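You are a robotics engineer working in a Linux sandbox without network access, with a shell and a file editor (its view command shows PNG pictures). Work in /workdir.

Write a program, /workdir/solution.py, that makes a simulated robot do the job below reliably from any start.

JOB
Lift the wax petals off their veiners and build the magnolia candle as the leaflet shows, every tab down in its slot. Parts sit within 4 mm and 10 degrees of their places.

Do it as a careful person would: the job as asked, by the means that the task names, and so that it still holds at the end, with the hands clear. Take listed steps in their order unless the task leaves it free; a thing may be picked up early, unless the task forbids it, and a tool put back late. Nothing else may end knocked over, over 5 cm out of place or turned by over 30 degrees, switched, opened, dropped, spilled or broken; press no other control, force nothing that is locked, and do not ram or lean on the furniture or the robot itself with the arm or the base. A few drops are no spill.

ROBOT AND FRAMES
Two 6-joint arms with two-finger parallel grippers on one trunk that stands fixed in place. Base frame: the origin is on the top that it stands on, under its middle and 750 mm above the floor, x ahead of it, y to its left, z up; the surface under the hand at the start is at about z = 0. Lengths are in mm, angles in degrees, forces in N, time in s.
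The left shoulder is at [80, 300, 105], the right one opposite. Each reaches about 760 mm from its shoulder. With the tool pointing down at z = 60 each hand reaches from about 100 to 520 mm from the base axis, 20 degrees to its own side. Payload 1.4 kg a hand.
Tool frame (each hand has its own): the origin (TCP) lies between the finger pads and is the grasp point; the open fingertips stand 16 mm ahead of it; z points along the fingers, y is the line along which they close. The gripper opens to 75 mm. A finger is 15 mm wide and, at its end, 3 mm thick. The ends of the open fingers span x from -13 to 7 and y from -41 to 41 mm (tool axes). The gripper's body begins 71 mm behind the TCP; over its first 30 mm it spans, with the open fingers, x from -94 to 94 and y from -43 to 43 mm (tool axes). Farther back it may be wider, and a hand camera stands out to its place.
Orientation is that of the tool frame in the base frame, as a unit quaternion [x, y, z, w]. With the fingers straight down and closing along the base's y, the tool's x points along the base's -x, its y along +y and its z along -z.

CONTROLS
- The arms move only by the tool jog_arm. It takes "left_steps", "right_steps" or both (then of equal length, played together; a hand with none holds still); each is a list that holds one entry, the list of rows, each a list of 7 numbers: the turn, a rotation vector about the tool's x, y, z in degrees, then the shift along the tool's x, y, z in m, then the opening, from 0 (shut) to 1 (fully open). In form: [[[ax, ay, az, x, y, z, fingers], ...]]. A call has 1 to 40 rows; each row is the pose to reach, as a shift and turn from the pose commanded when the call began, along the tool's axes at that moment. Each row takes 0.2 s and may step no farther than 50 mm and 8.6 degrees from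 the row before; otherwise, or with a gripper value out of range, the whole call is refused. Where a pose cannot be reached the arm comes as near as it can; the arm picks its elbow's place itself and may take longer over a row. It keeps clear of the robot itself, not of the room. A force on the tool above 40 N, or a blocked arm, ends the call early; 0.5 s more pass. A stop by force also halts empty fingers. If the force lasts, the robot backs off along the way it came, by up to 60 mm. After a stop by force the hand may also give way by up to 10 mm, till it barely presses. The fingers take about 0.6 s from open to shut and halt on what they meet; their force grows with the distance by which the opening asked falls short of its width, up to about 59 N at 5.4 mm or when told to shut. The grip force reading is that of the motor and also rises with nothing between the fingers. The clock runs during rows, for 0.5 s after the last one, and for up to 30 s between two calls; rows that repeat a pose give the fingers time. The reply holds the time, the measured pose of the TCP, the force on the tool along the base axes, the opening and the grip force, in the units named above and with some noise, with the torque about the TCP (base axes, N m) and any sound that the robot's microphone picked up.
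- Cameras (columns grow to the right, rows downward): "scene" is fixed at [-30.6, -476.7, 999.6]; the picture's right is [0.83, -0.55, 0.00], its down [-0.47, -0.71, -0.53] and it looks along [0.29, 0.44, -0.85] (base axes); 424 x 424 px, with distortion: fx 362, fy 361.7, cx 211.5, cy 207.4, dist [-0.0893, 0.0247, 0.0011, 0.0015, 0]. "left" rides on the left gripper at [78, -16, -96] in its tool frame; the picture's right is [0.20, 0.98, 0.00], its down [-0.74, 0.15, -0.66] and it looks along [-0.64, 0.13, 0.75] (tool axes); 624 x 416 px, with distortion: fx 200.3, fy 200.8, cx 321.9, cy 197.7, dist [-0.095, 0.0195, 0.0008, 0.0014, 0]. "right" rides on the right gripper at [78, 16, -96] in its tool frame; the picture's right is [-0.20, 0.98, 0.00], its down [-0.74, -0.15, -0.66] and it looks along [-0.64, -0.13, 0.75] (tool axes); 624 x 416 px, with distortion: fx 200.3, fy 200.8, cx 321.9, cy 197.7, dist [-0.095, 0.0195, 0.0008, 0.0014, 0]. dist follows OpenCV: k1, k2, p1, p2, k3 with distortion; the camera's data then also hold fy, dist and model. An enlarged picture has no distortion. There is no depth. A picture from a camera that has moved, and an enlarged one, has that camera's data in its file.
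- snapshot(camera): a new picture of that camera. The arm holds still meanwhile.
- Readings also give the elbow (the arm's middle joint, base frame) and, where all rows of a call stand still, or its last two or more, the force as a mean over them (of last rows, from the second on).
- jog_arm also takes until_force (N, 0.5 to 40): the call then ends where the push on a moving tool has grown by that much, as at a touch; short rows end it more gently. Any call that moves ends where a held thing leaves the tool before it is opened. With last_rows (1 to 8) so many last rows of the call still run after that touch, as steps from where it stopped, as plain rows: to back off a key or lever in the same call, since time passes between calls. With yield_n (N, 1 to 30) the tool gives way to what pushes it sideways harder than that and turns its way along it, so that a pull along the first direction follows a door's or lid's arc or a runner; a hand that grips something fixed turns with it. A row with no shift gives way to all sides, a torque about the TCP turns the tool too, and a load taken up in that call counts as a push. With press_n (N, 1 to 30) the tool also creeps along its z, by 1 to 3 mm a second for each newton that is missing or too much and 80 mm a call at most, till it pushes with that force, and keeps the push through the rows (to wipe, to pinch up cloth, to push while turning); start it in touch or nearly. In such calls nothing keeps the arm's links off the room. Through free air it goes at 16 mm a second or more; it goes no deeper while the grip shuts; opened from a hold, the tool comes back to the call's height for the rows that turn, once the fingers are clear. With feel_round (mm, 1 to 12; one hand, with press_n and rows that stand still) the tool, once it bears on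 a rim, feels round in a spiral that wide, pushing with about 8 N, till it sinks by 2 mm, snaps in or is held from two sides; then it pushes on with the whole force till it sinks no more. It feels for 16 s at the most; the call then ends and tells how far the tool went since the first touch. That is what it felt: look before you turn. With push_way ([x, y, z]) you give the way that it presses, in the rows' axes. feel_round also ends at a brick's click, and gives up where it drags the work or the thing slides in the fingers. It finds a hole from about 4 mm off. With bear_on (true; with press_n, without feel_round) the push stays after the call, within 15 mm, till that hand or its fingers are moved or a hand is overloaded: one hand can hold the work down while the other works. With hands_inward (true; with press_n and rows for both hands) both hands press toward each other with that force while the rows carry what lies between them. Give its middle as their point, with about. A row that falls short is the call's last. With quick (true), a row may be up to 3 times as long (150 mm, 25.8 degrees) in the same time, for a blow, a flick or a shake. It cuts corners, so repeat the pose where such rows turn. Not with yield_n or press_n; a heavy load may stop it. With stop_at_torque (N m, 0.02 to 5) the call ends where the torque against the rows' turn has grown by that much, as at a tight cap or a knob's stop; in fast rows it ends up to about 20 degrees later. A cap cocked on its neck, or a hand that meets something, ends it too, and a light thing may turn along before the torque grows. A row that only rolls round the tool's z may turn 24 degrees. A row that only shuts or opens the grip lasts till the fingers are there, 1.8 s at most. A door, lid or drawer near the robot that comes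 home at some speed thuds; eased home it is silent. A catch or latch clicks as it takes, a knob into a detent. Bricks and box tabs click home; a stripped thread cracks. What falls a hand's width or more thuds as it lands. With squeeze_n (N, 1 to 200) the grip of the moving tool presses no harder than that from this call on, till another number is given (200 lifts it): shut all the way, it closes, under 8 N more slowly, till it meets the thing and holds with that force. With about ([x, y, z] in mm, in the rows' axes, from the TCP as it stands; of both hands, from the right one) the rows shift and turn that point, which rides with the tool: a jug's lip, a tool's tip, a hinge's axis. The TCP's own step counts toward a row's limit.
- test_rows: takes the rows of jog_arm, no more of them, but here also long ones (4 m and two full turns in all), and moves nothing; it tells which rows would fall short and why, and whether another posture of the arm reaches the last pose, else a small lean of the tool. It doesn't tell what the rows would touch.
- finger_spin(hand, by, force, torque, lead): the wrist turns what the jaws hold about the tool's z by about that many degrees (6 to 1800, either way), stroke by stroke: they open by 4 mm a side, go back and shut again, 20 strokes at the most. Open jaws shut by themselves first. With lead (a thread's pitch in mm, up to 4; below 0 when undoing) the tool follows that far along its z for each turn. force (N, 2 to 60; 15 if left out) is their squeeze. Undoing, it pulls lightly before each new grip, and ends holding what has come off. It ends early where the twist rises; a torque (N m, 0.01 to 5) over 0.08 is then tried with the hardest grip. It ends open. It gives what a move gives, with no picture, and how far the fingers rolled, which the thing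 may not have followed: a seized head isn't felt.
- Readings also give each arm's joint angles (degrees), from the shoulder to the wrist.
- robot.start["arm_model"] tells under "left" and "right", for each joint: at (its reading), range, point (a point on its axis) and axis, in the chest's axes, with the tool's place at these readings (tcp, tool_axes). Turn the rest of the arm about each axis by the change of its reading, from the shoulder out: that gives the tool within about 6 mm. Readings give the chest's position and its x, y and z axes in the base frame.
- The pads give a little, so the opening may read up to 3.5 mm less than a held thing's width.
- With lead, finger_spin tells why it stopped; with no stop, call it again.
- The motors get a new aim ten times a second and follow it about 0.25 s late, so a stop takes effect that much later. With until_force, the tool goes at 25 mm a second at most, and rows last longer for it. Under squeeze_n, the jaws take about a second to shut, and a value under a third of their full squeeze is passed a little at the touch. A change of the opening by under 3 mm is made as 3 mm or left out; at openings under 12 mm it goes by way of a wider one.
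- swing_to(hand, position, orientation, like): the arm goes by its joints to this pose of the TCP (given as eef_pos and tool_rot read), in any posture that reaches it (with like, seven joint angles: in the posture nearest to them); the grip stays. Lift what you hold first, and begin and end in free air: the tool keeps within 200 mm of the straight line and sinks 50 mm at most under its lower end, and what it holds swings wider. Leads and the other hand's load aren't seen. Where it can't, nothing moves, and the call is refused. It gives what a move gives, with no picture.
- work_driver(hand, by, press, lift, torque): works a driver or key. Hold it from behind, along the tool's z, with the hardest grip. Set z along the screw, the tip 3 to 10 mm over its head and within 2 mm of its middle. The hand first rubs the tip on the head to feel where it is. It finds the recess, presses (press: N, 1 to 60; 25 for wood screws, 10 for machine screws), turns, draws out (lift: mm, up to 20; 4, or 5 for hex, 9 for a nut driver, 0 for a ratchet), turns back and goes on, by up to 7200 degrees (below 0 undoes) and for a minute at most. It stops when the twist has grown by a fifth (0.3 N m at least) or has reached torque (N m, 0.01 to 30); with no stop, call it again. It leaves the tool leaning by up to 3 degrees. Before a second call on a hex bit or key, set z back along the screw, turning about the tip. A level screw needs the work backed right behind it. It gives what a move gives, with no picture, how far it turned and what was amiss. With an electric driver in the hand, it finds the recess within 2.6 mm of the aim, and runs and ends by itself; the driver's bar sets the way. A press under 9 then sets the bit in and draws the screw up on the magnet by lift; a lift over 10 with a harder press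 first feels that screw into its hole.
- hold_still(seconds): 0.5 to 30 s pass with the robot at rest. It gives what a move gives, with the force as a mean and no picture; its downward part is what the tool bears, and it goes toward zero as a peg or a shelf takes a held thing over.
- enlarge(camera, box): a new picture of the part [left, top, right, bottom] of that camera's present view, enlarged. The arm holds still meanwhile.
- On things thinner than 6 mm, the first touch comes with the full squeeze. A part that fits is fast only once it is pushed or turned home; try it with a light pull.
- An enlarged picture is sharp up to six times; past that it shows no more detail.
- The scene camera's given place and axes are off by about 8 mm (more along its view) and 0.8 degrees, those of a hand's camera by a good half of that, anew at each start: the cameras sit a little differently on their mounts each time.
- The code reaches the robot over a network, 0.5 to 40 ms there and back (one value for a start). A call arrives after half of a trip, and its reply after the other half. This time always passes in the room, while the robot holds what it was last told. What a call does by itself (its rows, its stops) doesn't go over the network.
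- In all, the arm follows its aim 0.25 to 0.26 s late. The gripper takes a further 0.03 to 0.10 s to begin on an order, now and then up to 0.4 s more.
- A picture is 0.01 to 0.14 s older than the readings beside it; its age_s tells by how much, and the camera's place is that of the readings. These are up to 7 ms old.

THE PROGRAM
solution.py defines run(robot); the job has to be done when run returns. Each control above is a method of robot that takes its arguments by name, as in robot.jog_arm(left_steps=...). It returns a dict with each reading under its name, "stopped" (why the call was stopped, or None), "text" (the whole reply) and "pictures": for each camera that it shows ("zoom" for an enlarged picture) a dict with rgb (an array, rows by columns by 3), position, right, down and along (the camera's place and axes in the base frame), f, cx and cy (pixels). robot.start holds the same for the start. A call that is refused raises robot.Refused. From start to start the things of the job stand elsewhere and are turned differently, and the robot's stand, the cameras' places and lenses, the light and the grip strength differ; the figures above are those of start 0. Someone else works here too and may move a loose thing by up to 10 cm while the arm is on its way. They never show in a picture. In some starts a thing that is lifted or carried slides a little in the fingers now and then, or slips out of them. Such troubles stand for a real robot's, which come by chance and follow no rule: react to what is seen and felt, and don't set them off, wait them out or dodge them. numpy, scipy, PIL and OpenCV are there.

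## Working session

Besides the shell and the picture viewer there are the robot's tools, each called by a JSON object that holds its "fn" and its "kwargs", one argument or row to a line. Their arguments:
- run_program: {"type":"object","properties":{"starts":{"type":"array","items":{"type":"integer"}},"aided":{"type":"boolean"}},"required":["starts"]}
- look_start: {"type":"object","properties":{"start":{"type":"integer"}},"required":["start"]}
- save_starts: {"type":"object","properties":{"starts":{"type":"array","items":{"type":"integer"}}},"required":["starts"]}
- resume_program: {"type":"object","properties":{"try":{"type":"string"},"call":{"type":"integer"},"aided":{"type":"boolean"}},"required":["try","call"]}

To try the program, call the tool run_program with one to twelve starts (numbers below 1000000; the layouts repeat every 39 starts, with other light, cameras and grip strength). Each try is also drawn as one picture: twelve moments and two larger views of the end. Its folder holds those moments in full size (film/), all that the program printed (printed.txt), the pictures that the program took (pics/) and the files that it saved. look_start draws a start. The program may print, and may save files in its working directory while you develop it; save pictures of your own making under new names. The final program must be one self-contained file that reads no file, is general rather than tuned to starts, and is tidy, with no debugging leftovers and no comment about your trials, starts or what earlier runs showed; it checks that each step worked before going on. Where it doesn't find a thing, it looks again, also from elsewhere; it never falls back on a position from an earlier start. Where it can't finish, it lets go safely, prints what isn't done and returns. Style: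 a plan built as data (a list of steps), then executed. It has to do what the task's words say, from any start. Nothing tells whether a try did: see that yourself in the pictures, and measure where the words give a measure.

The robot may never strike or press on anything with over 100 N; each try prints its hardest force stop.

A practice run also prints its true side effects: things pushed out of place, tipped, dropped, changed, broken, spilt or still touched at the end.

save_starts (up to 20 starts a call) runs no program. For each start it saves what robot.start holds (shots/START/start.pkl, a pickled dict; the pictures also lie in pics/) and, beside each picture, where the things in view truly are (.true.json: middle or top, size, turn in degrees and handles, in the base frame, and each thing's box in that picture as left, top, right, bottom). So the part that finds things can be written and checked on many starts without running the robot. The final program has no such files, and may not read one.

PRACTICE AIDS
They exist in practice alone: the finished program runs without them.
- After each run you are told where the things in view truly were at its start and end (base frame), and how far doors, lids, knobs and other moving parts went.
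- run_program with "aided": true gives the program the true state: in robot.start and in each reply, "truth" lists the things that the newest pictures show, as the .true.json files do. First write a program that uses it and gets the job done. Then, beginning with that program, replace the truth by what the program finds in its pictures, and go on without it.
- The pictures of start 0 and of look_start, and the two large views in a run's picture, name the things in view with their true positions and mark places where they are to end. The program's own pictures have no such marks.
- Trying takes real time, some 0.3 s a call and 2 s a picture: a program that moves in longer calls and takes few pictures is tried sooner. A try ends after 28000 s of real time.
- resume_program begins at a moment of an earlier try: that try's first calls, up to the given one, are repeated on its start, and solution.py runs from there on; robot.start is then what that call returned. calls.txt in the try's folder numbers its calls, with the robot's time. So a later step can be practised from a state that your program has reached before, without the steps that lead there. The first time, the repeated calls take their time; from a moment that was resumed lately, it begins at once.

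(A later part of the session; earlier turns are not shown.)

```bash
cd /workdir && cat parts/i_building*
```

```text
# ---------------------------------------------------------------- handling the parts

SQUEEZE = 12.0
HOVER = 28.0
TOOL = np.eye(4)


def seating_error(kind, slot, T):
    """How far a part at T on the base stands above its seat, and lies off it in mm and in degrees."""
    error = inv(standing(kind, slot)) @ T
    turn = angle_between(error[:3, 2], UP) if kind is HEART else np.degrees(norm(to_twist(error)[:3]))
    foot, middle = (apply(error, point) - point for point in (kind.foot, kind.middle))
    return foot[2], norm(middle), turn


def sits_well(part):
    height, shift, turn = seating_error(part.kind, part.slot, part.estimate.pose)
    return part.estimate.score > 0.3 and height < 2 and shift < 3.5 and turn < 7


def grasping_pose(kind, T, grasp, spin, height=0.0):
    """The tool that far over its grasp on a part at T, its fingertips clear of the table."""
    floor = min(apply(T, kind.mesh.vertices)[:, 2].min(), 3)
    return raised(T @ spin @ grasp.pose, height + above_table(T @ spin @ grasp.pose, grasp, floor))


class Builder(Workplace):
    """Takes parts, carries them and seats them."""

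    def __init__(self, robot):
        super().__init__(robot)
        self.held = self.grasp = self.grip = None       # the part in hand, the grasp meant, and the part's pose in it
        self.flower = self.target = self.planner = None     # the base as the hand sees it, and the seat aimed at
        self.failures, self.missed = [], []     # (place, arm, grasp) that came to nothing, and places not reached

    def taken(self, kind):
        return frozenset(part.slot for part in self.seated(kind))

    def load(self):
        return apply(self.grip.pose, self.held.kind.mesh.vertices[::3])

    def resting_places(self, kind):
        """Poses in which a part could be set down, on open table within reach."""
        heights = self.obstacles(self.arm).heights
        heights[disc(self.base[:3, 3], 90)] = TALL
        room = cv2.distanceTransform(np.uint8(heights == 0), cv2.DIST_L2, 5) * CELL
        spots, appeal = [], np.minimum(room, 70) - norm(CELL_CENTRES - self.base[:2, 3]) / 10
        appeal[(room < 48) | (CELL_CENTRES[..., 0] < 130)] = -np.inf
        while len(spots) < 12 and appeal.max() > -np.inf:
            spots.append(np.r_[CELL_CENTRES.reshape(-1, 2)[appeal.argmax()], 0])
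            appeal[disc(spots[-1], 70)] = -np.inf
        R = np.concatenate([rot("z", np.arange(0, 360, 30 if tilt else 360)) @ rot("y", tilt) for tilt in kind.rest_tilts])
        return np.concatenate([resting(kind, R, spot) for spot in spots])

    def replan(self, kind):
        self.planner = Planner(kind, self.base, self.resting_places(kind),
                               {arm: self.obstacles(arm) for arm in self.arms},
                               {arm: self.obstacles(arm, self.seated()) for arm in self.arms})

    def failures_at(self, part):
        place = apply(self.placed(part), part.kind.middle)
        return [(arm, grasp) for spot, arm, grasp in self.failures if norm(spot - place) < 25]

    def doubt(self, part, arm, grasp):
        """Cost of taking a part in a way that is like one that has failed."""
        return sum(0.3 + (other_arm is arm) * (0.5 + 1.2 * (angle_between(grasp.pose[:3, 0], other.pose[:3, 0]) < 30))
                   for other_arm, other in self.failures_at(part))

    def options(self, kind):
        """(cost, part, arm, grasp, turn about the part's axis) for each way to take the next part."""
        planner, taken, grasps = self.planner, self.taken(kind), GRASPS[kind]
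        cost, slot, costs = planner.restanding(taken)
        for part in self.seated(kind):
            if not sits_well(part):
                cost, slot = -np.inf, part.slot
                costs = planner.work[taken - {slot}][..., slot] + planner.taking
        if cost < planner.adding(taken) - 0.01:
            part = next(part for part in self.seated(kind) if part.slot == slot)
            return [(costs[a, g], part, arm, grasp,
                     SPINS[kind][slot_cost(planner.flower_maps[arm], kind, self.base, grasp)[1][slot]])
                    for a, arm in enumerate(self.arms) for g, grasp in enumerate(grasps)]
        onward, options = planner.taking + np.minimum(planner.values(taken)[0], 400), []
        for part, (a, arm) in itertools.product(self.loose(kind), enumerate(self.arms)):
            obstacles = self.obstacles(arm, [part])
            for g, grasp in enumerate(grasps):
                cost, spin = table_cost(obstacles, kind, part.estimate.pose[None], grasp)
                options.append((cost[0] + onward[a, g], part, arm, grasp, SPINS[kind][spin[0]]))
        return options

    def choose(self, kind):
        """The cheapest of the options to which there is a free way."""
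        self.replan(kind)
        options = [option for option in self.options(kind) if option[0] < np.inf]
        options.sort(key=lambda option: option[0] + self.doubt(*option[1:4]) + 0.3 * (option[2] is not self.arm))
        for _, part, arm, grasp, spin in options[:25]:
            if self.reachable(arm, grasping_pose(kind, self.placed(part), grasp, spin, HOVER), grasp.opening):
                return part, arm, grasp, spin
        for part in self.loose(kind):
            part.inspected = False
        raise Setback(f"no {kind.name} can be taken")

    def fetch(self, kind):
        for _ in range(3):
            if self.missing(kind):
                self.search(kind)
            for part in [part for part in self.loose(kind) if not part.inspected]:
                self.inspect(part, twice=bool(self.failures_at(part)))
            if not self.missing(kind) and all(part.inspected for part in self.loose(kind)):
                break
        part, arm, grasp, spin = self.choose(kind)
        self.failures.append((apply(self.placed(part), kind.middle), arm, grasp))
        self.use(arm)
        if part.slot is None:
            self.pick_up(part, grasp, spin)
        else:
            self.draw_out(part, grasp, spin)
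        self.failures.pop()

    def pick_up(self, part, grasp, spin):
        arm = self.arm
        tool = lambda height: grasping_pose(part.kind, part.estimate.pose, grasp, spin, height)
        arm.opening, part.inspected = grasp.opening, False
        self.travel(arm.solve(tool(HOVER)))
        for height, degrees, mm, least in ((9, 2, 3, 0.28), (0, 0.4, 0.9, 0.1)):
            self.measure(part, degrees, mm, least)
            arm.move(TOOL, tool(height))
            arm.expect(TOOL, tool(height), 8)
        arm.settle(TOOL, tool(0), [2, 2, 2, 1.2, 1.2, 0.7], tries=4)
        arm.expect(TOOL, tool(0), 3.5)
        self.close_on(part, grasp, part.estimate.pose)

    def draw_out(self, part, grasp, spin):
        arm = self.arm
        arm.opening, self.flower = grasp.width + 7, guess(self.base, 1, 2.5, BASE_MIDDLE)
        self.travel(arm.solve(raised(self.placed(part) @ spin @ grasp.pose, HOVER)))
        for height in (12, 4, 0):
            self.see_flower(apply(self.flower.pose @ part.estimate.pose, part.kind.mesh.vertices))
            goal = raised(self.flower.pose @ part.estimate.pose @ spin @ grasp.pose, height)
            arm.move(TOOL, goal)
            arm.settle(TOOL, goal, [1.5, 1.5, 1.5, 0.7, 0.7, 1])
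        self.close_on(part, grasp, self.flower.pose @ part.estimate.pose)

    def close_on(self, part, grasp, T):
        """Shuts the fingers on a part at T, lifts it and measures how it is held."""
        arm = self.arm
        self.grasp, self.grip = grasp, guess(inv(arm.tool()) @ T, 2, 1.5, part.kind.middle)
        arm.set_fingers(0, squeeze_n=SQUEEZE)
        if self.slipped() or not -5 < arm.width - grasp.width < (3 if grasp.for_slots else 7):
            raise Setback(f"the fingers missed the {part.kind.name}")
        self.parts.remove(part)
        self.held, self.missed = part, []
        arm.follow(self.obstacles(arm).lifted(arm.q, HOVER, self.load()), pace=7)
        self.see_held(close_view(arm, apply(arm.tool(), self.load()), 14), part.kind.mesh, 6, self.bodies())

    def slipped(self):
        return self.arm.width < 0.45 * self.grasp.width

    def see_held(self, picture, mesh, degrees, others):
        """Measures the held part, which should have moved between the pads by no more than about that much."""
        arm, kind = self.arm, self.held.kind
        if self.slipped():
            raise Setback(f"the {kind.name} has slipped from the fingers")
        cover, best = cover_for(kind, picture, others), None
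        for swing, slack in [(0, degrees)] + [(swing, 10) for swing in (0, -14, 14, -28, 28, -45, 45)]:
            prior = Estimate(pose(rot("y", swing), [0, 0, 10]) @ pose(at=[0, 0, -10]) @ self.grip.pose, self.grip.cov)
            prior = prior.loosened([slack / 2, slack, slack / 2], slack / 3, inv(prior.pose)[:3, 3])
            fit = track(picture, [(mesh, TOOL)], Estimate(arm.tool() @ prior.pose, prior.cov), cover, search_steps(slack))
            best = fit if best is None or fit.score > max(best.score + 0.12, 0.45) else best
            if best.score > 0.6:
                break
        if best.score < 0.3:
            raise Setback(f"the {kind.name} can't be made out between the fingers")
        self.grip = Estimate(inv(arm.tool()) @ best.pose, best.cov, best.score)

    def crowns(self, but=None):
        return [(part.kind.crown, self.flower.pose @ part.estimate.pose) for part in self.seated() if part is not but]

    def see_flower(self, also):
        """Measures the base by its own edges and by the parts in it, in a picture that also shows these points."""
        arm, flower = self.arm, self.flower
        rim = apply(flower.pose, rot("z", np.arange(0, 360, 45))[:, :, 0] * 50 + BASE_MIDDLE)
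        picture = close_view(arm, np.r_[rim, also], 8)
        marks = [(part.kind.crown, part.estimate.pose) for part in self.seated() if sits_well(part)]
        others = [(part.kind.crown, flower.pose @ part.estimate.pose) for part in self.seated() if not sits_well(part)]
        others += [(self.held.kind.mesh, arm.tool() @ self.grip.pose)] if self.held else []
        fit = track(picture, BASE_BODY + marks, flower.loosened(0.4, 1, BASE_MIDDLE), cover_of(picture, others),
                    search_steps(3 * (flower.score == 0)))
        if fit.score < 0.25:
            raise Setback("the flower can't be made out")
        self.flower = fit
        return picture

    def deliver(self, for_slots=True):
        """Takes the held part to the best place to which there is a free way: a slot, or the table."""
        arm, kind = self.arm, self.held.kind
        for_slots = for_slots and self.grasp.for_slots and len(self.missed) < 4
        grasp = Grasp(inv(self.grip.pose), arm.width, self.grasp.opening, 8, 0, for_slots)
        for slot, goal in self.planner.destinations(arm, grasp, self.taken(kind), self.missed):
            if self.reachable(arm, raised(goal @ grasp.pose, HOVER), arm.width, self.load()):
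                self.missed.append(apply(goal, kind.middle))
                return self.set_down(goal, grasp) if slot is None else self.insert(slot, goal)
        raise Setback(f"there is nowhere to put the {kind.name} as it is held")

    def set_down(self, goal, grasp):
        arm, kind = self.arm, self.held.kind
        tool = raised(goal @ grasp.pose, max(1.0, above_table(goal @ grasp.pose, grasp)))
        self.travel(arm.solve(raised(goal @ grasp.pose, HOVER)), self.load())
        arm.move(TOOL, tool, pace=6)
        arm.settle(TOOL, tool, [3, 3, 3, 3, 3, 0.8], tries=3)
        self.let_go(grasp.opening, guess(goal, 8, 4, kind.middle), None)
        if angle_between(tool[:3, 2], -UP) > 55:
            arm.move(TOOL, tool @ pose(at=[0, 0, -25]), pace=4)
        self.rise(pace=7)

    def let_go(self, opening, estimate, slot):
        part, self.held = self.held, None
        part.estimate, part.slot = estimate, slot
        self.parts.append(part)
        self.arm.set_fingers(opening)

    def rise(self, pace):
        arm = self.arm
        arm.follow(self.obstacles(arm).lifted(arm.q, HOVER, self.load() if self.held else None), pace)

    def foot(self):
        """The end of the held part's tab, in the tool frame."""
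        return self.grip.pose @ pose(at=self.held.kind.foot)

    def over_mouth(self, height, outward=0.0):
        return self.flower.pose @ self.target @ pose(at=self.held.kind.foot + [outward, 0, SLOT_DEPTH + height])

    def height(self):
        """Of the tab's end over the slot's mouth."""
        return (inv(self.over_mouth(0)) @ self.arm.tool() @ self.foot())[2, 3]

    def look(self, mesh):
        picture = self.see_flower(apply(self.arm.tool(), self.load()))
        self.see_held(picture, mesh, 2, self.crowns())
        return picture

    def tab_shows(self, picture):
        """Whether the end of the held part's tab is in sight, as it can't be in a slot."""
        kind, T = self.held.kind, self.arm.tool() @ self.grip.pose
        end = apply(T, kind.foot + grid([0], [-3, 0, 3], [1, 2.5]))
        end = end[picture.lookup(cover_of(picture, self.crowns() + [(kind.crown, T)]), end) > 1000]
        return len(end) > 3 and picture.lookup(likeness(picture, kind), end).mean() > 0.5

    def insert(self, slot, seat):
        """Lines the tab up over the slot by sight, enters it, pushes it to the bottom and lets go."""
        arm, part = self.arm, self.held
        self.flower, self.target = guess(self.base, 1, 2.5, BASE_MIDDLE), inv(self.base) @ seat
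        q = arm.solve(raised(seat @ inv(self.grip.pose), HOVER))
        self.travel(([q] + self.obstacles(arm).lifted(q, 40 * bool(self.seated()), self.load()))[-1], self.load())
        for height in (16, 4)[not self.seated():]:
            self.look(part.kind.mesh)
            arm.move(self.foot(), self.over_mouth(height))
        if not any(self.enter(outward) for outward in (0, 0.8, -0.8)):
            raise Setback(f"the {part.kind.name} didn't enter its slot")
        self.push_home()
        self.let_go(arm.width + 6, Estimate(inv(self.flower.pose) @ arm.tool() @ self.grip.pose, self.grip.cov), slot)
        self.rise(pace=7)
        if self.check_seated([part]):
            self.review([part])

    def enter(self, outward):
        """Lines the tab up and lowers it by the shoulder alone, which keeps it on course; says whether it went in."""
        arm, kind, tolerance = self.arm, self.held.kind, np.array([1.5, 1.5, 2, 0.45, 0.45, 1.2])
        for attempt in range(5):
            self.look(kind.mesh)
            rate = arm.rates(self.foot())[3:, 1]
            start = pose(at=rate * np.clip(self.height(), 2.5, 5) / rate[2]) @ self.over_mouth(0, outward)
            if (abs(arm.miss(self.foot(), start)) <= tolerance * (1.3 + 0.2 * attempt)).all():
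                break
            arm.settle(self.foot(), start, tolerance)
        arm.follow([arm.q - np.eye(6)[1] * (self.height() + 4) / rate[2]], pace=3, rest=1)
        self.look(kind.crown)
        if -2.8 < self.height() < -0.6:
            arm.move(self.foot(), self.over_mouth(-6), pace=3)
            self.look(kind.crown)
        if self.height() > -2.8:
            arm.move(self.foot(), self.over_mouth(4, outward), pace=4)
            return False
        return True

    def push_home(self):
        kind = self.held.kind
        for beyond, left in ((1, 1), (1.5, 1.2), (2.5, 1.8), (3.5, 2.5)):
            self.arm.move(self.foot(), self.over_mouth(-SLOT_DEPTH - beyond), pace=3)
            picture = self.look(kind.crown)
            if self.height() < left - SLOT_DEPTH:
                if self.tab_shows(picture):
                    raise Setback(f"the {kind.name} has gone down beside its slot")
                return
        raise Setback(f"the {kind.name} won't go down in its slot")

    def check_seated(self, parts):
        """Measures how these parts stand on the base; returns those that aren't seen to sit well."""
        picture = self.see_flower(np.concatenate([apply(self.flower.pose @ part.estimate.pose, part.kind.mesh.vertices)
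                                                  for part in parts]))
        for part in parts:
            kind, cover = part.kind, cover_of(picture, self.crowns(part))
            priors = [guess(self.flower.pose @ standing(kind, part.slot), 1.5, 0.7, kind.foot),
                      guess(self.flower.pose @ part.estimate.pose, 5, 2.5, kind.foot)]
            near, far = (track(picture, [(kind.crown, TOOL)], prior, cover, search_steps(3)) for prior in priors)
            fit = far if far.score > max(near.score + 0.12, 0.45) else near
            part.estimate = Estimate(inv(self.flower.pose) @ fit.pose, fit.cov, fit.score)
            if sits_well(part):
                part.estimate.pose = standing(kind, part.slot)
        return [part for part in parts if not sits_well(part)]

    def review(self, parts):
        """Looks at seated parts from several sides until each is seen to sit well; forgets those that are gone."""
        best = {part: Estimate(part.estimate.pose, part.estimate.cov) for part in parts}
        for aside in ((-60, 0), (0, 90), (0, -90)):
            self.view(apply(self.base, BASE_MIDDLE), (200, 250, 300), aside)
            self.flower = guess(self.base, 1, 2.5, BASE_MIDDLE)
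            parts = self.check_seated(parts)
            best = {part: max(best[part], part.estimate, key=lambda fit: fit.score) for part in parts}
            if not parts:
                return
        for part in parts:
            part.estimate = best[part]
            if part.estimate.score < 0.3:
                self.parts.remove(part)

    def seat(self, kind, count):
        """Moves parts of this kind until that many of them sit well in their slots."""
        for _ in range(8):
            if not self.held and len(self.seated(kind)) >= count and all(map(sits_well, self.seated(kind))):
                return
            if not self.held:
                self.fetch(kind)
            self.deliver()
        raise Setback(f"the {kind.name} is still not seated")

    def check_layers(self, *kinds):
        """Looks the flower over, and seats anew what has come out of place."""
        if not self.held:
            self.review(self.seated())
        for kind in sorted(kinds, key=lambda kind: not (self.held and self.held.kind is kind)):
            self.seat(kind, len(SLOTS[kind]))

    def back_off(self):
        """After a setback: gives up a hold that has failed, and takes the hand up into free air."""
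        arm = self.arm
        if self.held:
            arm.set_fingers(0)
            self.held = None if self.slipped() else self.held
        if not self.held and arm.opening == 0:
            arm.set_fingers(self.grasp.opening)
        self.rise(pace=10)

    def clear_hands(self):
        if self.held:
            self.deliver(for_slots=False)
        self.park()


# ---------------------------------------------------------------- the plan

@dataclass
class Step:
    name: str
    action: object
    arguments: tuple = ()
    tries: int = 3


def seating_steps(kind):
    total = len(SLOTS[kind])
    return [Step(f"seat {kind.name} {count} of {total}", Builder.seat, (kind, count), tries=12)
            for count in range(1, total + 1)]


PLAN = [
    Step("fold the arms out of the way", Builder.fold_arms),
    Step("find the flower base", Builder.locate_base),
    Step("calibrate the nearer arm", Builder.calibrate_arm, (0,)),
    Step("calibrate the farther arm", Builder.calibrate_arm, (1,)),
    Step("survey the farther arm's side", Builder.survey, (1,)),
    Step("survey the nearer arm's side", Builder.survey, (0,)),
    *seating_steps(WHITE),
    Step("check the white petals", Builder.check_layers, (WHITE,), tries=8),
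    *seating_steps(HEART),
    *seating_steps(PINK),
    Step("check the whole flower", Builder.check_layers, (WHITE, HEART, PINK), tries=8),
    Step("take the hands clear", Builder.clear_hands),
]


def carry_out(builder, step):
    """Tries a step until it works; says whether it did."""
    for attempt in range(step.tries):
        try:
            if attempt:
                builder.back_off()
            step.action(builder, *step.arguments)
            return True
        except Setback as setback:
            print(f"{step.name}: {setback}")
    return False


def run(robot):
    builder = Builder(robot)
    for done, step in enumerate(PLAN):
        if not carry_out(builder, step):
            carry_out(builder, Step("back off", Builder.back_off))
            carry_out(builder, PLAN[-1])
            print("Not done: " + "; ".join(step.name for step in PLAN[done:-1]))
            return
    print("The magnolia candle is built.")
```

```bash
cd /workdir && cat parts/e_vision* parts/f_finding*
```

```text
# ---------------------------------------------------------------- vision

@dataclass
class Estimate:
    """A pose, the covariance of a twist in its own frame, and the share of its outline that was found."""
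    pose: np.ndarray
    cov: np.ndarray
    score: float = 0.0

    def loosened(self, degrees, mm, about=(0, 0, 0)):
        """The same, less sure by turns and shifts along the base axes about a point of the body."""
        carry = adjoint(pose(self.pose[:3, :3].T, about))
        return Estimate(self.pose, self.cov + carry @ spread(degrees, mm) @ carry.T, self.score)


def guess(T, degrees, mm, about=(0, 0, 0)):
    return Estimate(T, np.zeros((6, 6))).loosened(degrees, mm, about)


def sample(image, uv, interpolation=cv2.INTER_LINEAR):
    flat = uv.reshape(-1, 2).astype(np.float32)
    padded = np.resize(flat, (len(flat) // 1000 + 1, 1000, 2))
    values = cv2.remap(image, padded, None, interpolation)
    return values.reshape((-1,) + image.shape[2:])[:len(flat)].reshape(uv.shape[:-1] + image.shape[2:])


class Picture:
    """A picture from a hand's camera; it is placed by that arm's present calibration."""

    def __init__(self, arm, data):
        self.arm, self.q, self.width, self.rgb = arm, arm.q, arm.width, data.get("rgb")
        self.focal = np.array([data["f"], data.get("fy", data["f"])])
        self.centre = np.array([data["cx"], data["cy"]])
        self.distortion = np.array(data.get("dist", np.zeros(5)), float)
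        self.size = np.array(self.rgb.shape[1::-1])

    @property
    def camera(self):
        return self.arm.tool(self.q) @ self.arm.mount

    def pixels(self, local):
        """Where points in the camera's frame show in the picture."""
        flat = local[..., :2] / np.maximum(local[..., 2:], 1.0)
        if self.distortion.any():
            r2 = np.minimum((flat ** 2).sum(-1, keepdims=True), 6)
            flat = flat * (1 + self.distortion[0] * r2 + self.distortion[1] * r2 ** 2)
        return flat * self.focal + self.centre

    def project(self, points):
        return self.pixels(apply(inv(self.camera), points))

    def inside(self, uv, border=0):
        return ((uv >= border) & (uv <= self.size - 1 - border)).all(-1)

    def lookup(self, image, points):
        return sample(image, self.project(points), cv2.INTER_NEAREST)

    def at_height(self, uv, height):
        """The points at a given height that show at these pixels."""
        flat = ((np.reshape(uv, (-1, 1, 2)) - self.centre) / self.focal)
        flat = cv2.undistortPoints(flat, np.eye(3), self.distortion)[:, 0]
        camera = self.camera
        rays = np.c_[flat, np.ones(len(flat))] @ camera[:3, :3].T
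        return camera[:3, 3] + rays * (height - camera[2, 3]) / np.minimum(rays[:, 2:], -1e-3)

    def hand(self):
        return finger_mesh(self.width), self.arm.tool(self.q)

    def depths(self, bodies, behind=None):
        """Distance to the nearest of the (mesh, pose) pairs at each pixel."""
        image, corners, view = np.full(self.size[::-1], 1e4, np.float32), [np.zeros((0, 3, 3))], inv(self.camera)
        for mesh, T in bodies:
            corners.append(apply(view @ T, mesh.vertices)[mesh.faces[mesh.facing(inv(view @ T)[:3, 3])]])
        corners = np.concatenate(corners)
        uv = self.pixels(corners)
        shown = (corners[..., 2].min(1) > 10) & (uv.max(1) > 0).all(1) & (uv.min(1) < self.size).all(1)
        depth, uv = corners[shown, :, 2].mean(1), np.round(uv[shown] * 16).astype(np.int32)
        for k in np.argsort(-depth):
            cv2.fillConvexPoly(image, uv[k], float(depth[k]), cv2.LINE_8, 4)
        return image if behind is None else np.minimum(image, behind)


def find_edges(picture, uv, normals, tints, reach):
    """Offset in pixels along each normal to the best edge within reach, and that edge's contrast."""
    step = max(0.5, reach / 14)
    offsets = step * np.arange(-int(reach / step) - 4, int(reach / step) + 5)
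    line = uv[:, None] + offsets[:, None] * normals[:, None]
    aside = (normals[:, None, ::-1] * [1, -1]) * max(1.0, step)
    colours = sum(sample(picture.rgb, line + k * aside) * picture.arm.balance for k in (-1, 0, 1)) / 3
    light = colours.mean(2)
    profile = (colours * tints[:, None]).sum(2) / (0.6 * light + 0.4 * light.mean(1, keepdims=True) + 20)
    fall = -gaussian_filter1d(profile, max(0.8 / step, 0.8), axis=1, order=1) * max(2 / step, 2)
    k = (fall * np.exp(-0.35 * (offsets / reach) ** 2))[:, 3:-3].argmax(1) + 3
    before, peak, after = (fall[np.arange(len(k)), k + i] for i in (-1, 0, 1))
    between = np.clip(0.5 * (before - after) / np.minimum(before - 2 * peak + after, -1e-9), -1, 1)
    return offsets[k] + step * between, peak * (peak >= np.maximum(before, after))


def visible_outline(picture, body, T, cover):
    """The outline of a body (meshes with poses) at pose T, without what it hides itself or cover hides."""
    view = inv(picture.camera) @ T
    parts = []
    for mesh, P in body:
        points, ways, tints = mesh.outline(inv(view @ P)[:3, 3])
        parts.append((apply(P, points), ways @ P[:3, :3].T, tints, np.full(len(points), mesh is BASE)))
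    points, ways, tints, engraved = map(np.concatenate, zip(*parts))
    uv, normals, depth = outline_in_picture(picture, view, points, ways)
    own = picture.depths([(mesh, T @ P) for mesh, P in body if mesh is not BASE])
    beyond = sample(own, uv + 2.5 * normals, cv2.INTER_NEAREST)
    outer = np.where(engraved, beyond > depth, beyond > depth + (15 if len(body) > 1 else 100))
    seen = picture.inside(uv, 4) & (sample(cover, uv, cv2.INTER_NEAREST) > depth - 2)
    return points[outer & seen], ways[outer & seen], tints[outer & seen], outer.sum()


def outline_in_picture(picture, view, points, ways):
    local = apply(view, points)
    uv = picture.pixels(local)
    way = unit(picture.pixels(local + 0.1 * ways @ view[:3, :3].T) - uv)
    return uv, way[:, ::-1] * [-1, 1], local[:, 2]


def cover_of(picture, others=()):
    """Depths of the fingers and of other bodies, a little widened."""
    return cv2.erode(picture.depths([picture.hand(), *others]), np.ones((11, 11), np.uint8))


def cover_for(kind, picture, others):
    """The same, taking in parts of its own kind behind a part, against which its outline doesn't show."""
    alike = picture.depths([(mesh, T) for mesh, T in others if mesh in (kind.mesh, kind.crown)])
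    return np.where(alike < 1000, 0, cover_of(picture, others))


def track(picture, body, prior, cover, reaches=(4, 2.5, 1.5, 0.8, 0.6)):
    """Fits a body's outline to the edges in an enlarged picture, searching within each reach (mm) in turn."""
    T, prior_weight = prior.pose, np.linalg.inv(prior.cov)
    for turn, reach in enumerate(reaches):
        if turn % 2 == 0:
            points, ways, tints, whole = visible_outline(picture, body, T, cover)
            if len(points) < 12:
                return Estimate(prior.pose, prior.cov)
        view = inv(picture.camera) @ T
        uv, normals, depth = outline_in_picture(picture, view, points, ways)
        scale = picture.focal[0] / depth
        offsets, contrast = find_edges(picture, uv, normals, tints, max(reach * np.median(scale), 2))
        gradient = np.c_[normals, -(normals * (uv - picture.centre)).sum(1) / picture.focal[0]] @ view[:3, :3]
        J, gaps, step = np.c_[np.cross(points, gradient), gradient], offsets / scale, np.zeros(6)
        trust, noise = np.clip(contrast / 0.04 - 0.5, 0, 1), max(reach / 4, body[0][0].roughness, 0.4 / np.median(scale))
        for _ in range(5):
            agreement = trust / (1 + ((gaps - J @ step) / noise) ** 2)
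            weighted = J.T * agreement / (3 * noise) ** 2
            information = weighted @ J + prior_weight
            step = np.linalg.solve(information, weighted @ gaps + prior_weight @ to_twist(inv(T) @ prior.pose))
        T = T @ from_twist(step)
    found = trust * np.exp(-0.5 * ((gaps - J @ step) / (2 * noise)) ** 2)
    return Estimate(T, np.linalg.inv(information), found.sum() / max(len(points), 0.4 * whole))


# ---------------------------------------------------------------- finding things

TABLE_COLOUR = np.array([0.85, 1, 0.85], np.float32)
BASE_BODY = [(BASE, np.eye(4))]
BASE_MIDDLE = np.array([0, 0, 30.0])


def white_balance(picture):
    """Gains that give the green table its usual colour in this camera."""
    colours = picture.rgb.reshape(-1, 3) + np.float32(1)
    ratios = colours / colours[:, 1:2]
    green = (ratios[:, 0] < 0.94) & (ratios[:, 2] < 0.96) & (colours[:, 1] > 50)
    return TABLE_COLOUR / np.median(ratios[green], 0) if green.mean() > 0.03 else picture.arm.balance


def chroma(picture, blur=0.7):
    """Log ratios of red and blue to green, zero on the table, and the brightness of green."""
    colours = cv2.GaussianBlur(picture.rgb * picture.arm.balance, (0, 0), blur)
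    red, green, blue = np.moveaxis(np.log(colours / TABLE_COLOUR + 2), -1, 0)
    return red - green, blue - green, colours[..., 1]


def pixels_per_mm(picture, point):
    return picture.focal[0] / max(apply(inv(picture.camera), point)[2], 20)


def wide_view(arm):
    picture = Picture(arm, arm.robot.snapshot(camera=arm.name)["pictures"][arm.name])
    arm.balance = white_balance(picture)
    return picture


def close_view(arm, points, border):
    """An enlarged picture of these points and of border mm round them."""
    lens, points = Picture(arm, arm.lens), np.reshape(points, (-1, 3))
    uv = np.clip(lens.project(points), 0, lens.size)
    half = np.ptp(uv, axis=0) / 2 + border * pixels_per_mm(lens, points.mean(0))
    half = np.clip((half / lens.size).max(), 0.085, 0.5) * lens.size
    corner = np.clip((uv.min(0) + uv.max(0)) / 2 - half, 0, lens.size - 2 * half)
    reply = arm.robot.enlarge(camera=arm.name, box=[int(v) for v in np.r_[corner, corner + 2 * half]])
    return Picture(arm, reply["pictures"]["zoom"])


def bare_table(picture):
    """Pixels that surely show the table; crumbs of wax on it don't count."""
    red, blue, green = chroma(picture, 1.2)
    bare = cv2.medianBlur(np.uint8((np.hypot(red, blue) < 0.1) & (green > 25) & (cover_of(picture) > 1000)), 5)
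    crumb, doubt = (cv2.getStructuringElement(cv2.MORPH_ELLIPSE, (2 * round(mm * picture.focal[0]) + 1,) * 2)
                    for mm in (3.5 / picture.camera[2, 3], 0.007))
    return cv2.erode(cv2.morphologyEx(bare, cv2.MORPH_CLOSE, crumb), doubt)


def match(picture, image, poses, probes, reach, step):
    """Slides each pose over the table to where its probes, (pixels, weights), score best in the image."""
    steps = np.arange(-reach, reach + 0.1, step)
    shifts, middle = grid(steps, steps, [0]), poses[:, :3, 3].mean(0)
    slide = (picture.project(middle + shifts) - picture.project(middle))[:, None]
    image = cv2.GaussianBlur(image.astype(np.float32), (0, 0), 0.6 * step * pixels_per_mm(picture, middle))
    scores = np.array([sample(image, uv + slide) @ weights for uv, weights in probes])
    return pose(at=shifts[scores.argmax(1)]) @ poses, scores.max(1)


def lime_spots(picture):
    """Places on the table where a patch of the base's colour and size shows, the likeliest first."""
    red, blue, green = chroma(picture)
    lime = cv2.morphologyEx(np.uint8((blue < -0.13) & (red < 0.12) & (green > 35)), cv2.MORPH_CLOSE, np.ones((5, 5)))
    spots = []
    for contour in cv2.findContours(lime, cv2.RETR_EXTERNAL, cv2.CHAIN_APPROX_NONE)[0]:
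        if len(contour) > 30:
            rim = picture.at_height(cv2.convexHull(contour), 25)
            (x, y), radius = cv2.minEnclosingCircle(np.float32(rim[:, :2]))
            area = cv2.contourArea(np.float32(rim[:, :2]))
            if 30 < radius < 62 and area > 1800 and 100 < x < 650 and abs(y) < 550:
                spots.append((abs(radius - 43) / 10 - area / (np.pi * radius ** 2) * 3, x, y))
    return [np.array([x, y, BASE_MIDDLE[2]]) for _, x, y in sorted(spots)]


def find_base(picture, spot):
    """The base's pose, as an arm that may not be calibrated yet sees it near the given spot."""
    ring = lambda radius, height, first: rot("z", np.arange(first, 360, 72))[:, :, 0] * radius + height * UP
    dark = np.concatenate([ring(32, 27, 36), ring(18, 35, 0), ring(0, 35, 0), ring(52, 14, 0), ring(52, 14, 36)])
    bright = np.concatenate([ring(32, 28, 0), ring(32, 28, 14), ring(32, 28, 58), ring(20, 36, 36), ring(11, 36, 0)])
    lime = (picture.rgb * picture.arm.balance) @ np.float32([0, 1, -1])
    lime = np.clip(lime / np.percentile(lime, 98), 0.3, 0.8)
    yaw, nearer = grid(np.arange(-36, 36, 6), np.arange(-0.12, 0.13, 0.06)).T
    poses = pose(rot("z", yaw), spot - BASE_MIDDLE + nearer[:, None] * (picture.camera[:3, 3] - spot))
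    weights = np.r_[-np.ones(len(dark)), np.ones(len(bright))]
    probes = [(uv, weights) for uv in picture.project(apply(poses, np.r_[dark, bright]))]
    poses, scores = match(picture, lime, poses, probes, 40, 2.5)
    cover = cover_of(picture)
    fits = [track(picture, BASE_BODY, guess(poses[k], 5, 15, BASE_MIDDLE), cover, (3, 2.5, 2, 1.5, 1, 0.6, 0.6))
            for k in np.argsort(-scores)[:3]]
    return max(fits, key=lambda fit: fit.score)


def find_fingers(picture):
    """Where the fingers really are in a picture of them."""
    body, cover = [(finger_mesh(picture.width, FINGER[:7]), np.eye(4))], picture.depths([])
    return track(picture, body, guess(picture.arm.tool(picture.q), 0.5, 3), cover, (5, 4, 3, 2, 1.2, 0.6, 0.6))


class Sighting:
    """A fit of the base or of the fingers, kept as the camera saw it."""

    def __init__(self, picture, fit, of_base):
        self.picture, self.seen, self.of_base = picture, inv(picture.camera) @ fit.pose, of_base
        cov = fit.loosened(0.25, 0.8).cov if of_base else fit.loosened(0.5, 0.1).cov
        self.whitening = np.linalg.cholesky(np.linalg.inv(cov)).T

    def error(self, base):
        picture = self.picture
        error = inv(picture.camera @ self.seen) @ (base if self.of_base else picture.arm.tool(picture.q))
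        fifths = np.round(heading(error) / 72)
        error = self.whitening @ to_twist(error @ pose(rot("z", -72 * fifths)))
        return error / (1 + error @ error / 40) ** 0.25


def calibrate(arms, sightings, base):
    """Fits the joints' offsets and the cameras' mounts to the sightings; returns the base's pose."""
    sizes = np.tile(np.r_[np.full(6, 2.0), np.radians([0.5] * 3), 3, 3, 8], len(arms))

    def placed(x):
        for arm, values in zip(arms, (x[3:] * sizes).reshape(-1, 12)):
            arm.offsets, arm.mount_error = values[:6], values[6:]
        return pose(rot("z", x[2]), [x[0], x[1], 0])

    def residuals(x):
        T = placed(x)
        return np.concatenate([x[3:]] + [sighting.error(T) for sighting in sightings])

    present = np.concatenate([np.r_[arm.offsets, arm.mount_error] for arm in arms]) / sizes
    return placed(least_squares(residuals, np.r_[base[:2, 3], heading(base), present], ftol=1e-4, max_nfev=25).x)


def colour_masks(picture):
    """Pixels of each kind's colour. A white petal may blush at its root and fade to cream at its tip."""
    red, blue, green = chroma(picture)
    lit = green > 55
    pink = lit & (red > 0.41) & (blue > 0.17)
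    return {WHITE: (green > 85) & (red + blue > 0.36) & (blue > 0.07) & ~pink, PINK: pink,
            HEART: lit & (red > 0.22) & (blue < -0.42)}


def likeness(picture, kind):
    """How well each pixel suits the kind, from 0 to 1."""
    red, blue, green = chroma(picture)
    if kind is HEART:
        return np.clip((red - blue - 0.55) / 0.3, 0, 1)
    if kind is PINK:
        return np.clip((red + blue - 0.3) / 0.3, 0, 1)
    pale = np.clip((red - 0.05) / 0.1, 0, 1) * np.clip((blue + 0.08) / 0.06, 0, 1) * np.clip((green - 65) / 30, 0, 1)
    rosy, bright = (red + blue - 0.33) / 0.04, (green / np.median(green) - 1.55) / 0.35
    return pale * (0.6 + 0.4 * np.clip(np.maximum(rosy, bright), 0, 1))


def colour_spots(picture):
    """(kind, place on the table) of every patch that may be a part."""
    spots = []
    for kind, mask in colour_masks(picture).items():
        room = cv2.distanceTransform(cv2.morphologyEx(np.uint8(mask), cv2.MORPH_CLOSE, np.ones((3, 3))), cv2.DIST_L2, 3)
        for _ in range(25):
            _, radius, _, uv = cv2.minMaxLoc(room)
            if radius < 1.9:
                break
            place = picture.at_height(uv, kind.usual_height)[0]
            scale = pixels_per_mm(picture, place)
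            cv2.circle(room, uv, int(max(radius * 1.5, 30 * scale)), 0, -1)
            if 4 < radius / scale < 45 and -60 < place[0] < 720 and abs(place[1]) < 800:
                spots.append((kind, place))
    return spots


def resting(kind, R, middle):
    """Poses with the given orientations that touch the table, their middles over the given place."""
    at = middle - R @ kind.middle
    at[..., 2] = -(kind.mesh.vertices @ R[..., 2, :, None]).min((-1, -2))
    return pose(R, at)


def refit(kind, start, pictures, covers, reaches):
    """Carries an estimate through the pictures in turn, allowing for the arm's error between them."""
    scores = []
    for picture, cover in zip(pictures, covers):
        prior = start.loosened(0.4, 1.2, kind.middle) if scores else start
        start = track(picture, kind.whole, prior, cover, reaches)
        scores.append(start.score)
    return Estimate(start.pose, start.cov, np.mean(scores))


def rough_poses(kind, attitudes, place, picture, floor):
    """Poses near a place in these attitudes, one for every turn, and how well each suits the picture's colours."""
    eye = picture.camera[:3, 3]
    R = np.concatenate([rot("z", np.arange(0, 360, 15 if tilt or kind is not HEART else 360)) @ rot("x", roll)
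                        @ rot("y", tilt) for tilt, roll in attitudes])
    poses, probes = raised(resting(kind, R, place), floor), []
    poses[:, :2, 3] += np.outer((apply(poses, kind.middle)[:, 2] - place[2]) / (eye[2] - place[2]), eye[:2] - place[:2])
    for T in poses:
        points, ways, _ = kind.mesh.outline(apply(inv(T), eye))
        uv, normals, depth = outline_in_picture(picture, inv(picture.camera) @ T, points[::3], ways[::3])
        normals *= 2.2 * picture.focal[0] / depth[:, None]
        probes.append((np.r_[uv - normals, uv + normals], np.repeat([1, -0.8], len(uv)) / (len(uv) + 20)))
    return match(picture, likeness(picture, kind), poses, probes, 27, 3)


def find_part(kind, place, pictures, others, floor):
    """The pose of a part that lies near a place, about floor mm over the table, as the last picture shows it."""
    covers, colour = [cover_of(picture, others) for picture in pictures], likeness(pictures[-1], kind)
    usual, overturned = ([(tilt, 0)] for tilt in kind.rest_tilts)
    best = Estimate(np.eye(4), np.eye(6))
    # Attitudes, how far off they may be in degrees and mm, how many to try, and the fit that makes them needless.
    for attitudes, degrees, mm, tries, enough in ((usual, 1.5, 2.5, 3, 1), (overturned, 4, 3, 3, 1),
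                                                  (kind.other_attitudes, 12, 6, 12, 0.8)):
        if best.score > enough:
            break
        poses, scores = rough_poses(kind, attitudes, place, pictures[0], floor)
        to_beat = best.score + 0.02 * (attitudes is not usual)
        for _ in range(tries):
            T = poses[scores.argmax()]
            start = guess(T, [degrees + floor / 3] * 2 + [12], [8, 8, mm + floor / 3], kind.middle)
            fit = refit(kind, start, pictures, covers, (5, 4, 3, 2, 1.2, 0.7, 0.7))
            fit.score *= np.clip(pictures[-1].lookup(colour, apply(fit.pose, kind.inner)).mean() / 0.5, 0, 1)
            best = fit if fit.score > max(best.score, to_beat) else best
            scores[np.trace(poses[:, :3, :3] @ T[:3, :3].T, axis1=1, axis2=2) > 2.75] = -9
            if best.score > 0.8 or scores.max() < 0:
                break
    return best
```

```bash
cd /workdir && cat exp/harness.py exp/st.py ins.sh resume.sh build.sh shot.py; ls runs | tail -20; ls runs/021_start0
```

```text
# ================================================================ practice harness
import time, pickle, traceback, builtins
np.set_printoptions(precision=2, suppress=True, linewidth=200)
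LIMIT=1100
RESUME=None
class _S: f=None; calls=0; t=0; n=0; last=None; b=None; depth=0; truth=None; pics=0; shots=[]; keep=[]
def log(*a):
    if _S.f is None: _S.f=open("log.txt","w")
    _S.f.write("[%d %.0fs] "%(_S.calls,_S.t)+" "*_S.depth+" ".join("%.2f"%x if isinstance(x,(float,np.floating)) else str(x) for x in a)+"\n");_S.f.flush()
def print(*a): log("PRINT",*a); builtins.print(*a)
class _Robot:
    def __init__(s,r): s.r=r;s.start=r.start;s.Refused=r.Refused
    def __getattr__(s,name):
        def call(**k):
            _S.calls+=1
            if _S.calls>LIMIT: raise RuntimeError('call limit')
            r=getattr(s.r,name)(**k);_S.pics+=name in("snapshot","enlarge")
            if "time_s" in r: _S.t=r["time_s"];_S.last=r
            if r.get("truth"): _S.truth=r["truth"]
            if r.get("stopped"): log("STOPPED",name,r["stopped"])
            for line in r.get("text","").split("\n"):
                if any(w in line for w in("sound","thud","click","crack","short by","heard")): log("TEXT",line[:200])
            return r
        return call
def _att(T): return "yaw %.0f tilt %.1f roll %.1f"%(np.degrees(np.arctan2(-T[0,1],T[1,1])),np.degrees(np.arctan2(-T[2,0],T[2,2])),np.degrees(np.arcsin(np.clip(T[2,1],-1,1))))
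def _g(G): return "%s phi %.0f side %.0f at %s"%("B" if G[0,0]>0 else "A",np.degrees(np.arctan2(G[0,2],-G[2,2])),np.degrees(np.arcsin(G[1,2])),apply(G,[0,0,FINGER_TIP]))
def _truth(kind,T):
    ts=[t for t in _S.truth or [] if kind.name in t["name"]]
    if not ts: return ""
    t=min(ts,key=lambda t:norm(np.array(t["centre"])-T[:3,3]));return "true %s yaw %s tilt %s"%(t["centre"],t["yaw"],t["tilt"])
def _wrap(cls,name,before=None,after=None):
    f=getattr(cls,name)
    def g(s,*a,**k):
        if before: log(name,*before(s,*a,**k))
        _S.depth+=1
        try: r=f(s,*a,**k)
        finally: _S.depth-=1
        if after: log(name,"->",*after(s,r,*a,**k))
        return r
    setattr(cls,name,g)
_track=track
def track(picture,body,prior,cover,*a,**k):
    fit=_track(picture,body,prior,cover,*a,**k)
    if getattr(picture,"fits",None) is None: picture.call=_S.calls;picture.fits={};_flush();_S.shots.append(picture)
    key=body[0][0]
    if key not in picture.fits or fit.score>picture.fits[key][0].score or key in(WHITE.crown,PINK.crown): picture.fits[key]=(fit,body,cover,prior)
    return fit
def _flush():
    if _S.f is None: return _S.shots.clear()
    for p in _S.shots:
        rec=dict(q=p.q,offsets=p.arm.offsets,mount=p.arm.mount,way=p.way,command=p.command,arm=p.arm.name,camera=p.camera,tool=p.arm.tool(p.q),width=p.width,focal=p.focal,centre=p.centre,balance=p.arm.balance,jpg=cv2.imencode(".jpg",p.rgb[:,:,::-1],[1,97,cv2.IMWRITE_JPEG_SAMPLING_FACTOR,cv2.IMWRITE_JPEG_SAMPLING_FACTOR_444])[1],call=p.call,fits=[])
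        for fit,body,cover,prior in p.fits.values():
            names=[("base" if m is BASE else next((k.name+(" crown" if m is k.crown else "") for k in SLOTS if m in(k.mesh,k.crown)),"fingers"),P) for m,P in body]
            rec["fits"].append(dict(body=names,pose=fit.pose,score=fit.score,prior=(prior.pose,prior.cov),uv=np.float32(p.project(apply(fit.pose,visible_outline(p,body,fit.pose,cover)[0])))))
        with open("shots.pkl","ab") as f: pickle.dump(rec,f)
    _S.shots.clear()
def _force(s): return np.array(_S.last[s.arm.name+"_wrist_force"])
_wrap(Builder,"sight_base",after=lambda s,r,e:(s.arm.name,r,s.arm.q.round(),s.base[:2,3] if r else "",heading(s.base) if r else "",s.arm.offsets))
_wrap(Builder,"scan",before=lambda s,t,*a,**k:(t,))
_wrap(Builder,"identify",after=lambda s,r,k,p:(p,)+((s.parts[-1].kind.name,s.parts[-1].estimate.score,s.parts[-1].estimate.pose[:3,3],_att(s.parts[-1].estimate.pose)) if r else ("no",)))
_wrap(Builder,"inspect",after=lambda s,r,p,**k:(s.arm.name,p.kind.name,p in s.parts,p.estimate.score,p.estimate.pose[:3,3],_att(p.estimate.pose),"low",apply(p.estimate.pose,p.kind.mesh.vertices)[:,2].min(),_truth(p.kind,p.estimate.pose)))
_wrap(Builder,"choose",after=lambda s,r,k:(k.name,r[0].slot,r[0].estimate.pose[:3,3],r[1].name,_g(r[2].pose),"" if r[2].for_slots else "TAB","left %.1f"%s.planner.to_finish[s.taken(k)]))
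_wrap(Builder,"measure",after=lambda s,r,p,*a:(p.estimate.score,p.estimate.pose[:3,3],_att(p.estimate.pose),"low",apply(p.estimate.pose,p.kind.mesh.vertices)[:,2].min()))
_wrap(Builder,"close_on",before=lambda s,p,g,T:(s.arm.q.round(),_g(inv(T)@s.arm.tool()),"F",_force(s)))
_wrap(Builder,"see_held",after=lambda s,r,*a:(s.grip.score,"w",s.arm.width,_g(inv(s.grip.pose)),*((lambda T:("foot",apply(T,s.held.kind.foot),_att(T)))(inv(_S.flower.pose@SLOTS[s.held.kind][_S.slot])@s.arm.tool()@s.grip.pose) if _S.slot is not None else ()),"F",_force(s)))
def _fl(s,r,*a): _S.flower=s.flower;return (s.flower.score,to_twist(inv(s.base)@s.flower.pose)*np.r_[[57.3]*3,1,1,1])
_wrap(Builder,"see_flower",after=_fl)
def _ins(s,slot,seat): _S.slot=slot;return (slot,s.held.kind.name,s.arm.name,_g(inv(s.grip.pose)))
_wrap(Builder,"enter",after=lambda s,r,o:(r,o))
_wrap(Builder,"review",before=lambda s,ps:(len(ps),))
_S.slot=None
_wrap(Builder,"insert",before=_ins)
def _fe(s,k): _S.slot=None;_save(s);return (k.name,"cpu %.0f pics %d"%(time.process_time(),_S.pics))
_wrap(Builder,"fetch",before=_fe)
_wrap(Builder,"set_down",before=lambda s,goal,g:(goal[:3,3],_att(goal)))
_sw=seating_error
def seating_error(k,s,T):
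    e=_sw(k,s,T)
    if e[1]>1e-6: _S.err[k,s]=np.array(e)
    return e
_S.err={}
_wrap(Builder,"check_seated",after=lambda s,r,ps:[x for p in ps for x in(p.kind.name[:5],p.slot,p.estimate.score,_S.err.get((p.kind,p.slot)),"BAD" if p in r else "ok",_truth(p.kind,s.placed(p)) if len(ps)==1 else "|")])
_wrap(Builder,"back_off",before=lambda s:(s.arm.width,))
_wrap(Arm,"settle",after=lambda s,r,f,g,*a,**k:(s.miss(f,g),))
_S.way={}
_rd=Arm.read
def _read(s,r):
    q=getattr(s,"q",None);_rd(s,r)
    if q is not None:
        w=_S.way.setdefault(s.name,np.zeros(6));w[:]=np.clip(w+s.q-q,-.5,.5)
Arm.read=_read
_pi=Picture.__init__
def _pinit(s,arm,data):
    _pi(s,arm,data)
    s.way=_S.way.get(arm.name,np.zeros(6)).copy();s.command=arm.command
Picture.__init__=_pinit
import io,copy,zlib,base64
_IDS={id(k):("kind",i) for i,k in enumerate(SLOTS)};_IDS.update({id(g):("grasp",i,j) for i,k in enumerate(SLOTS) for j,g in enumerate(GRASPS[k])})
def _plain(x):
    if id(x) in _IDS: return ("ID",_IDS[id(x)])
    if isinstance(x,Arm): return ("ARM",x.name)
    if isinstance(x,(Part,Estimate)): return ("OBJ",type(x).__name__,{k:_plain(v) for k,v in vars(x).items()})
    if isinstance(x,(list,tuple)): return ("SEQ",type(x).__name__,[_plain(v) for v in x])
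    return ("RAW",x)
def _save(b):
    st=dict(call=_S.calls,step=_S.step,arms=[{k:v for k,v in vars(a).items() if k not in("robot","lens")} for a in b.arms],lens=[dict(a.lens,rgb=None) for a in b.arms],seen=b.room.seen,parking=[b.parking[a] for a in b.arms],rest={k:_plain(getattr(b,k)) for k in("arm","base","parts","blanks","searches","inspections","failures","grasp")})
    with open("states.pkl","ab") as f: pickle.dump((_S.calls,zlib.compress(pickle.dumps(st))),f)
def _load(robot,blob):
    st=pickle.loads(zlib.decompress(base64.b64decode(blob)));b=Builder.__new__(Builder);b.arms=[]
    for d,l in zip(st["arms"],st["lens"]):
        a=Arm.__new__(Arm);vars(a).update(d);a.robot=robot;a.lens=dict(l,rgb=np.zeros((416,624,3),np.uint8));b.arms.append(a)
    def real(x):
        if x[0]=="ID": k=list(SLOTS)[x[1][1]];return k if x[1][0]=="kind" else GRASPS[k][min(x[1][2],len(GRASPS[k])-1)]
        if x[0]=="ARM": return next(a for a in b.arms if a.name==x[1])
        if x[0]=="OBJ": c=globals()[x[1]];o=c.__new__(c);vars(o).update({k:real(v) for k,v in x[2].items()});return o
        if x[0]=="SEQ": return getattr(builtins,x[1])(real(v) for v in x[2])
        return x[1]
    ini=Arm.__init__;arms=b.arms;Arm.__init__=lambda s,*a:None;Builder.__init__(b,robot);Arm.__init__=ini;b.arms=arms
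    vars(b).update({k:real(v) for k,v in st["rest"].items()});b.room.seen=st["seen"];b.parking=dict(zip(b.arms,st["parking"]));_S.calls=st["call"]
    return b,st["step"]
_co=carry_out
def carry_out(b,step):
    _S.step=step.name;return _co(b,step)
def _resumed(robot):
    global Builder,LIMIT
    def off(e):
        b=_load(robot,e[0])[0];q=[a.q for a in b.arms]
        for a in b.arms: a.read(robot.start)
        return sum(abs(a.q-p).sum() for a,p in zip(b.arms,q))
    blob,LIMIT=min(RESUME,key=off)
    b,name=_load(robot,blob);del PLAN[:[s.name for s in PLAN].index(name)];b.arm.read(robot.hold_still(seconds=.5));_S.b=b;hook(b);cls=Builder
    class Builder(cls):
        def __new__(c,*a): return b
    _run(robot)
def hook(b): pass
_run=run
def run(robot):
    try: (_resumed if RESUME else _run)(_Robot(robot))
    except Exception: log(traceback.format_exc());builtins.print(traceback.format_exc()[-600:])
    _flush();log("END cpu %.0f pics %d"%(time.process_time(),_S.pics))
import sys,pickle,base64,os;sys.path.insert(0,'/workdir')
os.system('cd /workdir; cat parts/*.py exp/harness.py > /tmp/dev.py');sys.path.insert(0,'/tmp')
import dev
from dev import *
dev.log=lambda *a:None
def state(run,call):
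    f=open('/workdir/runs/%s/states.pkl'%run,'rb');S={}
    try:
        while 1: c,b=pickle.load(f);S[c]=b
    except EOFError: pass
    c=max(k for k in S if k<=call)
    class R: start=None
    return dev._load(R,base64.b64encode(S[c]))[0]
def showmap(b,arm,centre,half=120,without=(),marks=()):
    h=b.obstacles(arm,without).heights;im=cv2.applyColorMap(np.uint8(np.clip(h*3,0,255)),cv2.COLORMAP_JET)
    im=cv2.resize(im,None,fx=12,fy=12,interpolation=cv2.INTER_NEAREST)
    for p in marks: cv2.circle(im,tuple(np.int32((p[:2]-CORNER)*3)[::-1].tolist()),2,(255,255,255),-1)
    i,j=np.int32((np.array(centre[:2])-CORNER)*3);return im[max(i-half*3,0):i+half*3,j-half*3:j+half*3][::-1,::-1]
g_=dev._g
#!/bin/bash
# ins.sh RUN from to
awk -v a=$2 -v b=$3 '{n=substr($1,2)+0; if(n>=a&&n<=b)print}' /workdir/runs/$1/log.txt | sed 's/ [0-9]*s\]/]/;s/see_held ->/H/;s/see_flower ->/Fl/;s/  */ /g' | cut -c1-${W:-150}
#!/bin/bash
# resume.sh RUN:call[:calls to run] ... [hook.py]: dev build that goes on from the states saved at these calls
cd /workdir; ./build.sh dev
python3 - "$@" <<'P'
import sys,pickle,base64
R=[];hook=''
for a in sys.argv[1:]:
    if a.endswith('.py'): hook=open(a).read();continue
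    run,call,*n=a.split(':');f=open('/workdir/runs/%s/states.pkl'%run,'rb');S={}
    try:
        while 1: c,b=pickle.load(f);S[c]=b
    except EOFError: pass
    c=max(k for k in S if k<=int(call));print(run,list(S),'resume at call',c);R.append((base64.b64encode(S[c]).decode(),c+int(n[0]) if n else 1200))
open('/workdir/solution.py','a').write('\nRESUME=%r\n'%R+hook)
P
#!/bin/bash
cd /workdir; cat parts/*.py > lib.py
if [ "$1" == "final" ]; then cp lib.py solution.py; elif [ "$1" == "dev" ]; then cat lib.py exp/harness.py > solution.py; fi
#!/usr/bin/env python3
"""shot.py RUN call call ... [-n no overlay] [-s scale] [-c cols]"""
import sys,pickle,cv2,numpy as np,glob
from mont import montage
def load(run):
    out={}
    with open((run if run.startswith('/') else '/workdir/runs/'+run)+'/shots.pkl','rb') as f:
        while 1:
            try: r=pickle.load(f);out[r['call']]=r
            except EOFError: return out
def image(r,overlay=True,scale=1):
    im=cv2.resize(cv2.imdecode(r['jpg'],1),None,fx=scale,fy=scale,interpolation=cv2.INTER_CUBIC)
    if overlay:
        for c,f in zip([(255,0,0),(0,0,255),(0,255,255),(255,255,0),(255,0,255)]*9,r['fits']):
            for u in f['uv']: cv2.circle(im,tuple(np.round(((u+.5)*scale-.5)*16).astype(int)),14,c,-1,cv2.LINE_AA,4)
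    return np.ascontiguousarray(im[::-1,::-1])
if __name__=='__main__':
    a=sys.argv[1:];ov='-n' not in a;a=[x for x in a if x!='-n'];sc,cols=1,3
    if '-s' in a: i=a.index('-s');sc=float(a[i+1]);del a[i:i+2]
    if '-c' in a: i=a.index('-c');cols=int(a[i+1]);del a[i:i+2]
    ims=[];lab=[]
    for x in a:
        if '_' in x or '/' in x: S=load(x);continue
        c=max(k for k in S if k<=int(x));ims.append(image(S[c],ov,sc));lab.append('%d '%c+' '.join('%.2f'%f['score'] for f in S[c]['fits']))
    cv2.imwrite('/workdir/v/s.png',montage(ims,min(cols,len(ims)),1,lab))
015_start5
015_start8
016_start8
017_start8
018_start0
018_start1
018_start2
018_start4
018_start6
018_start8
019_start1
020_start4
021_start0
021_start10
021_start11
021_start2
021_start6
021_start7
021_start8
021_start9
calls.txt
film
film.png
log.txt
pics
printed.txt
shots.pkl
solution.py
states.pkl
```

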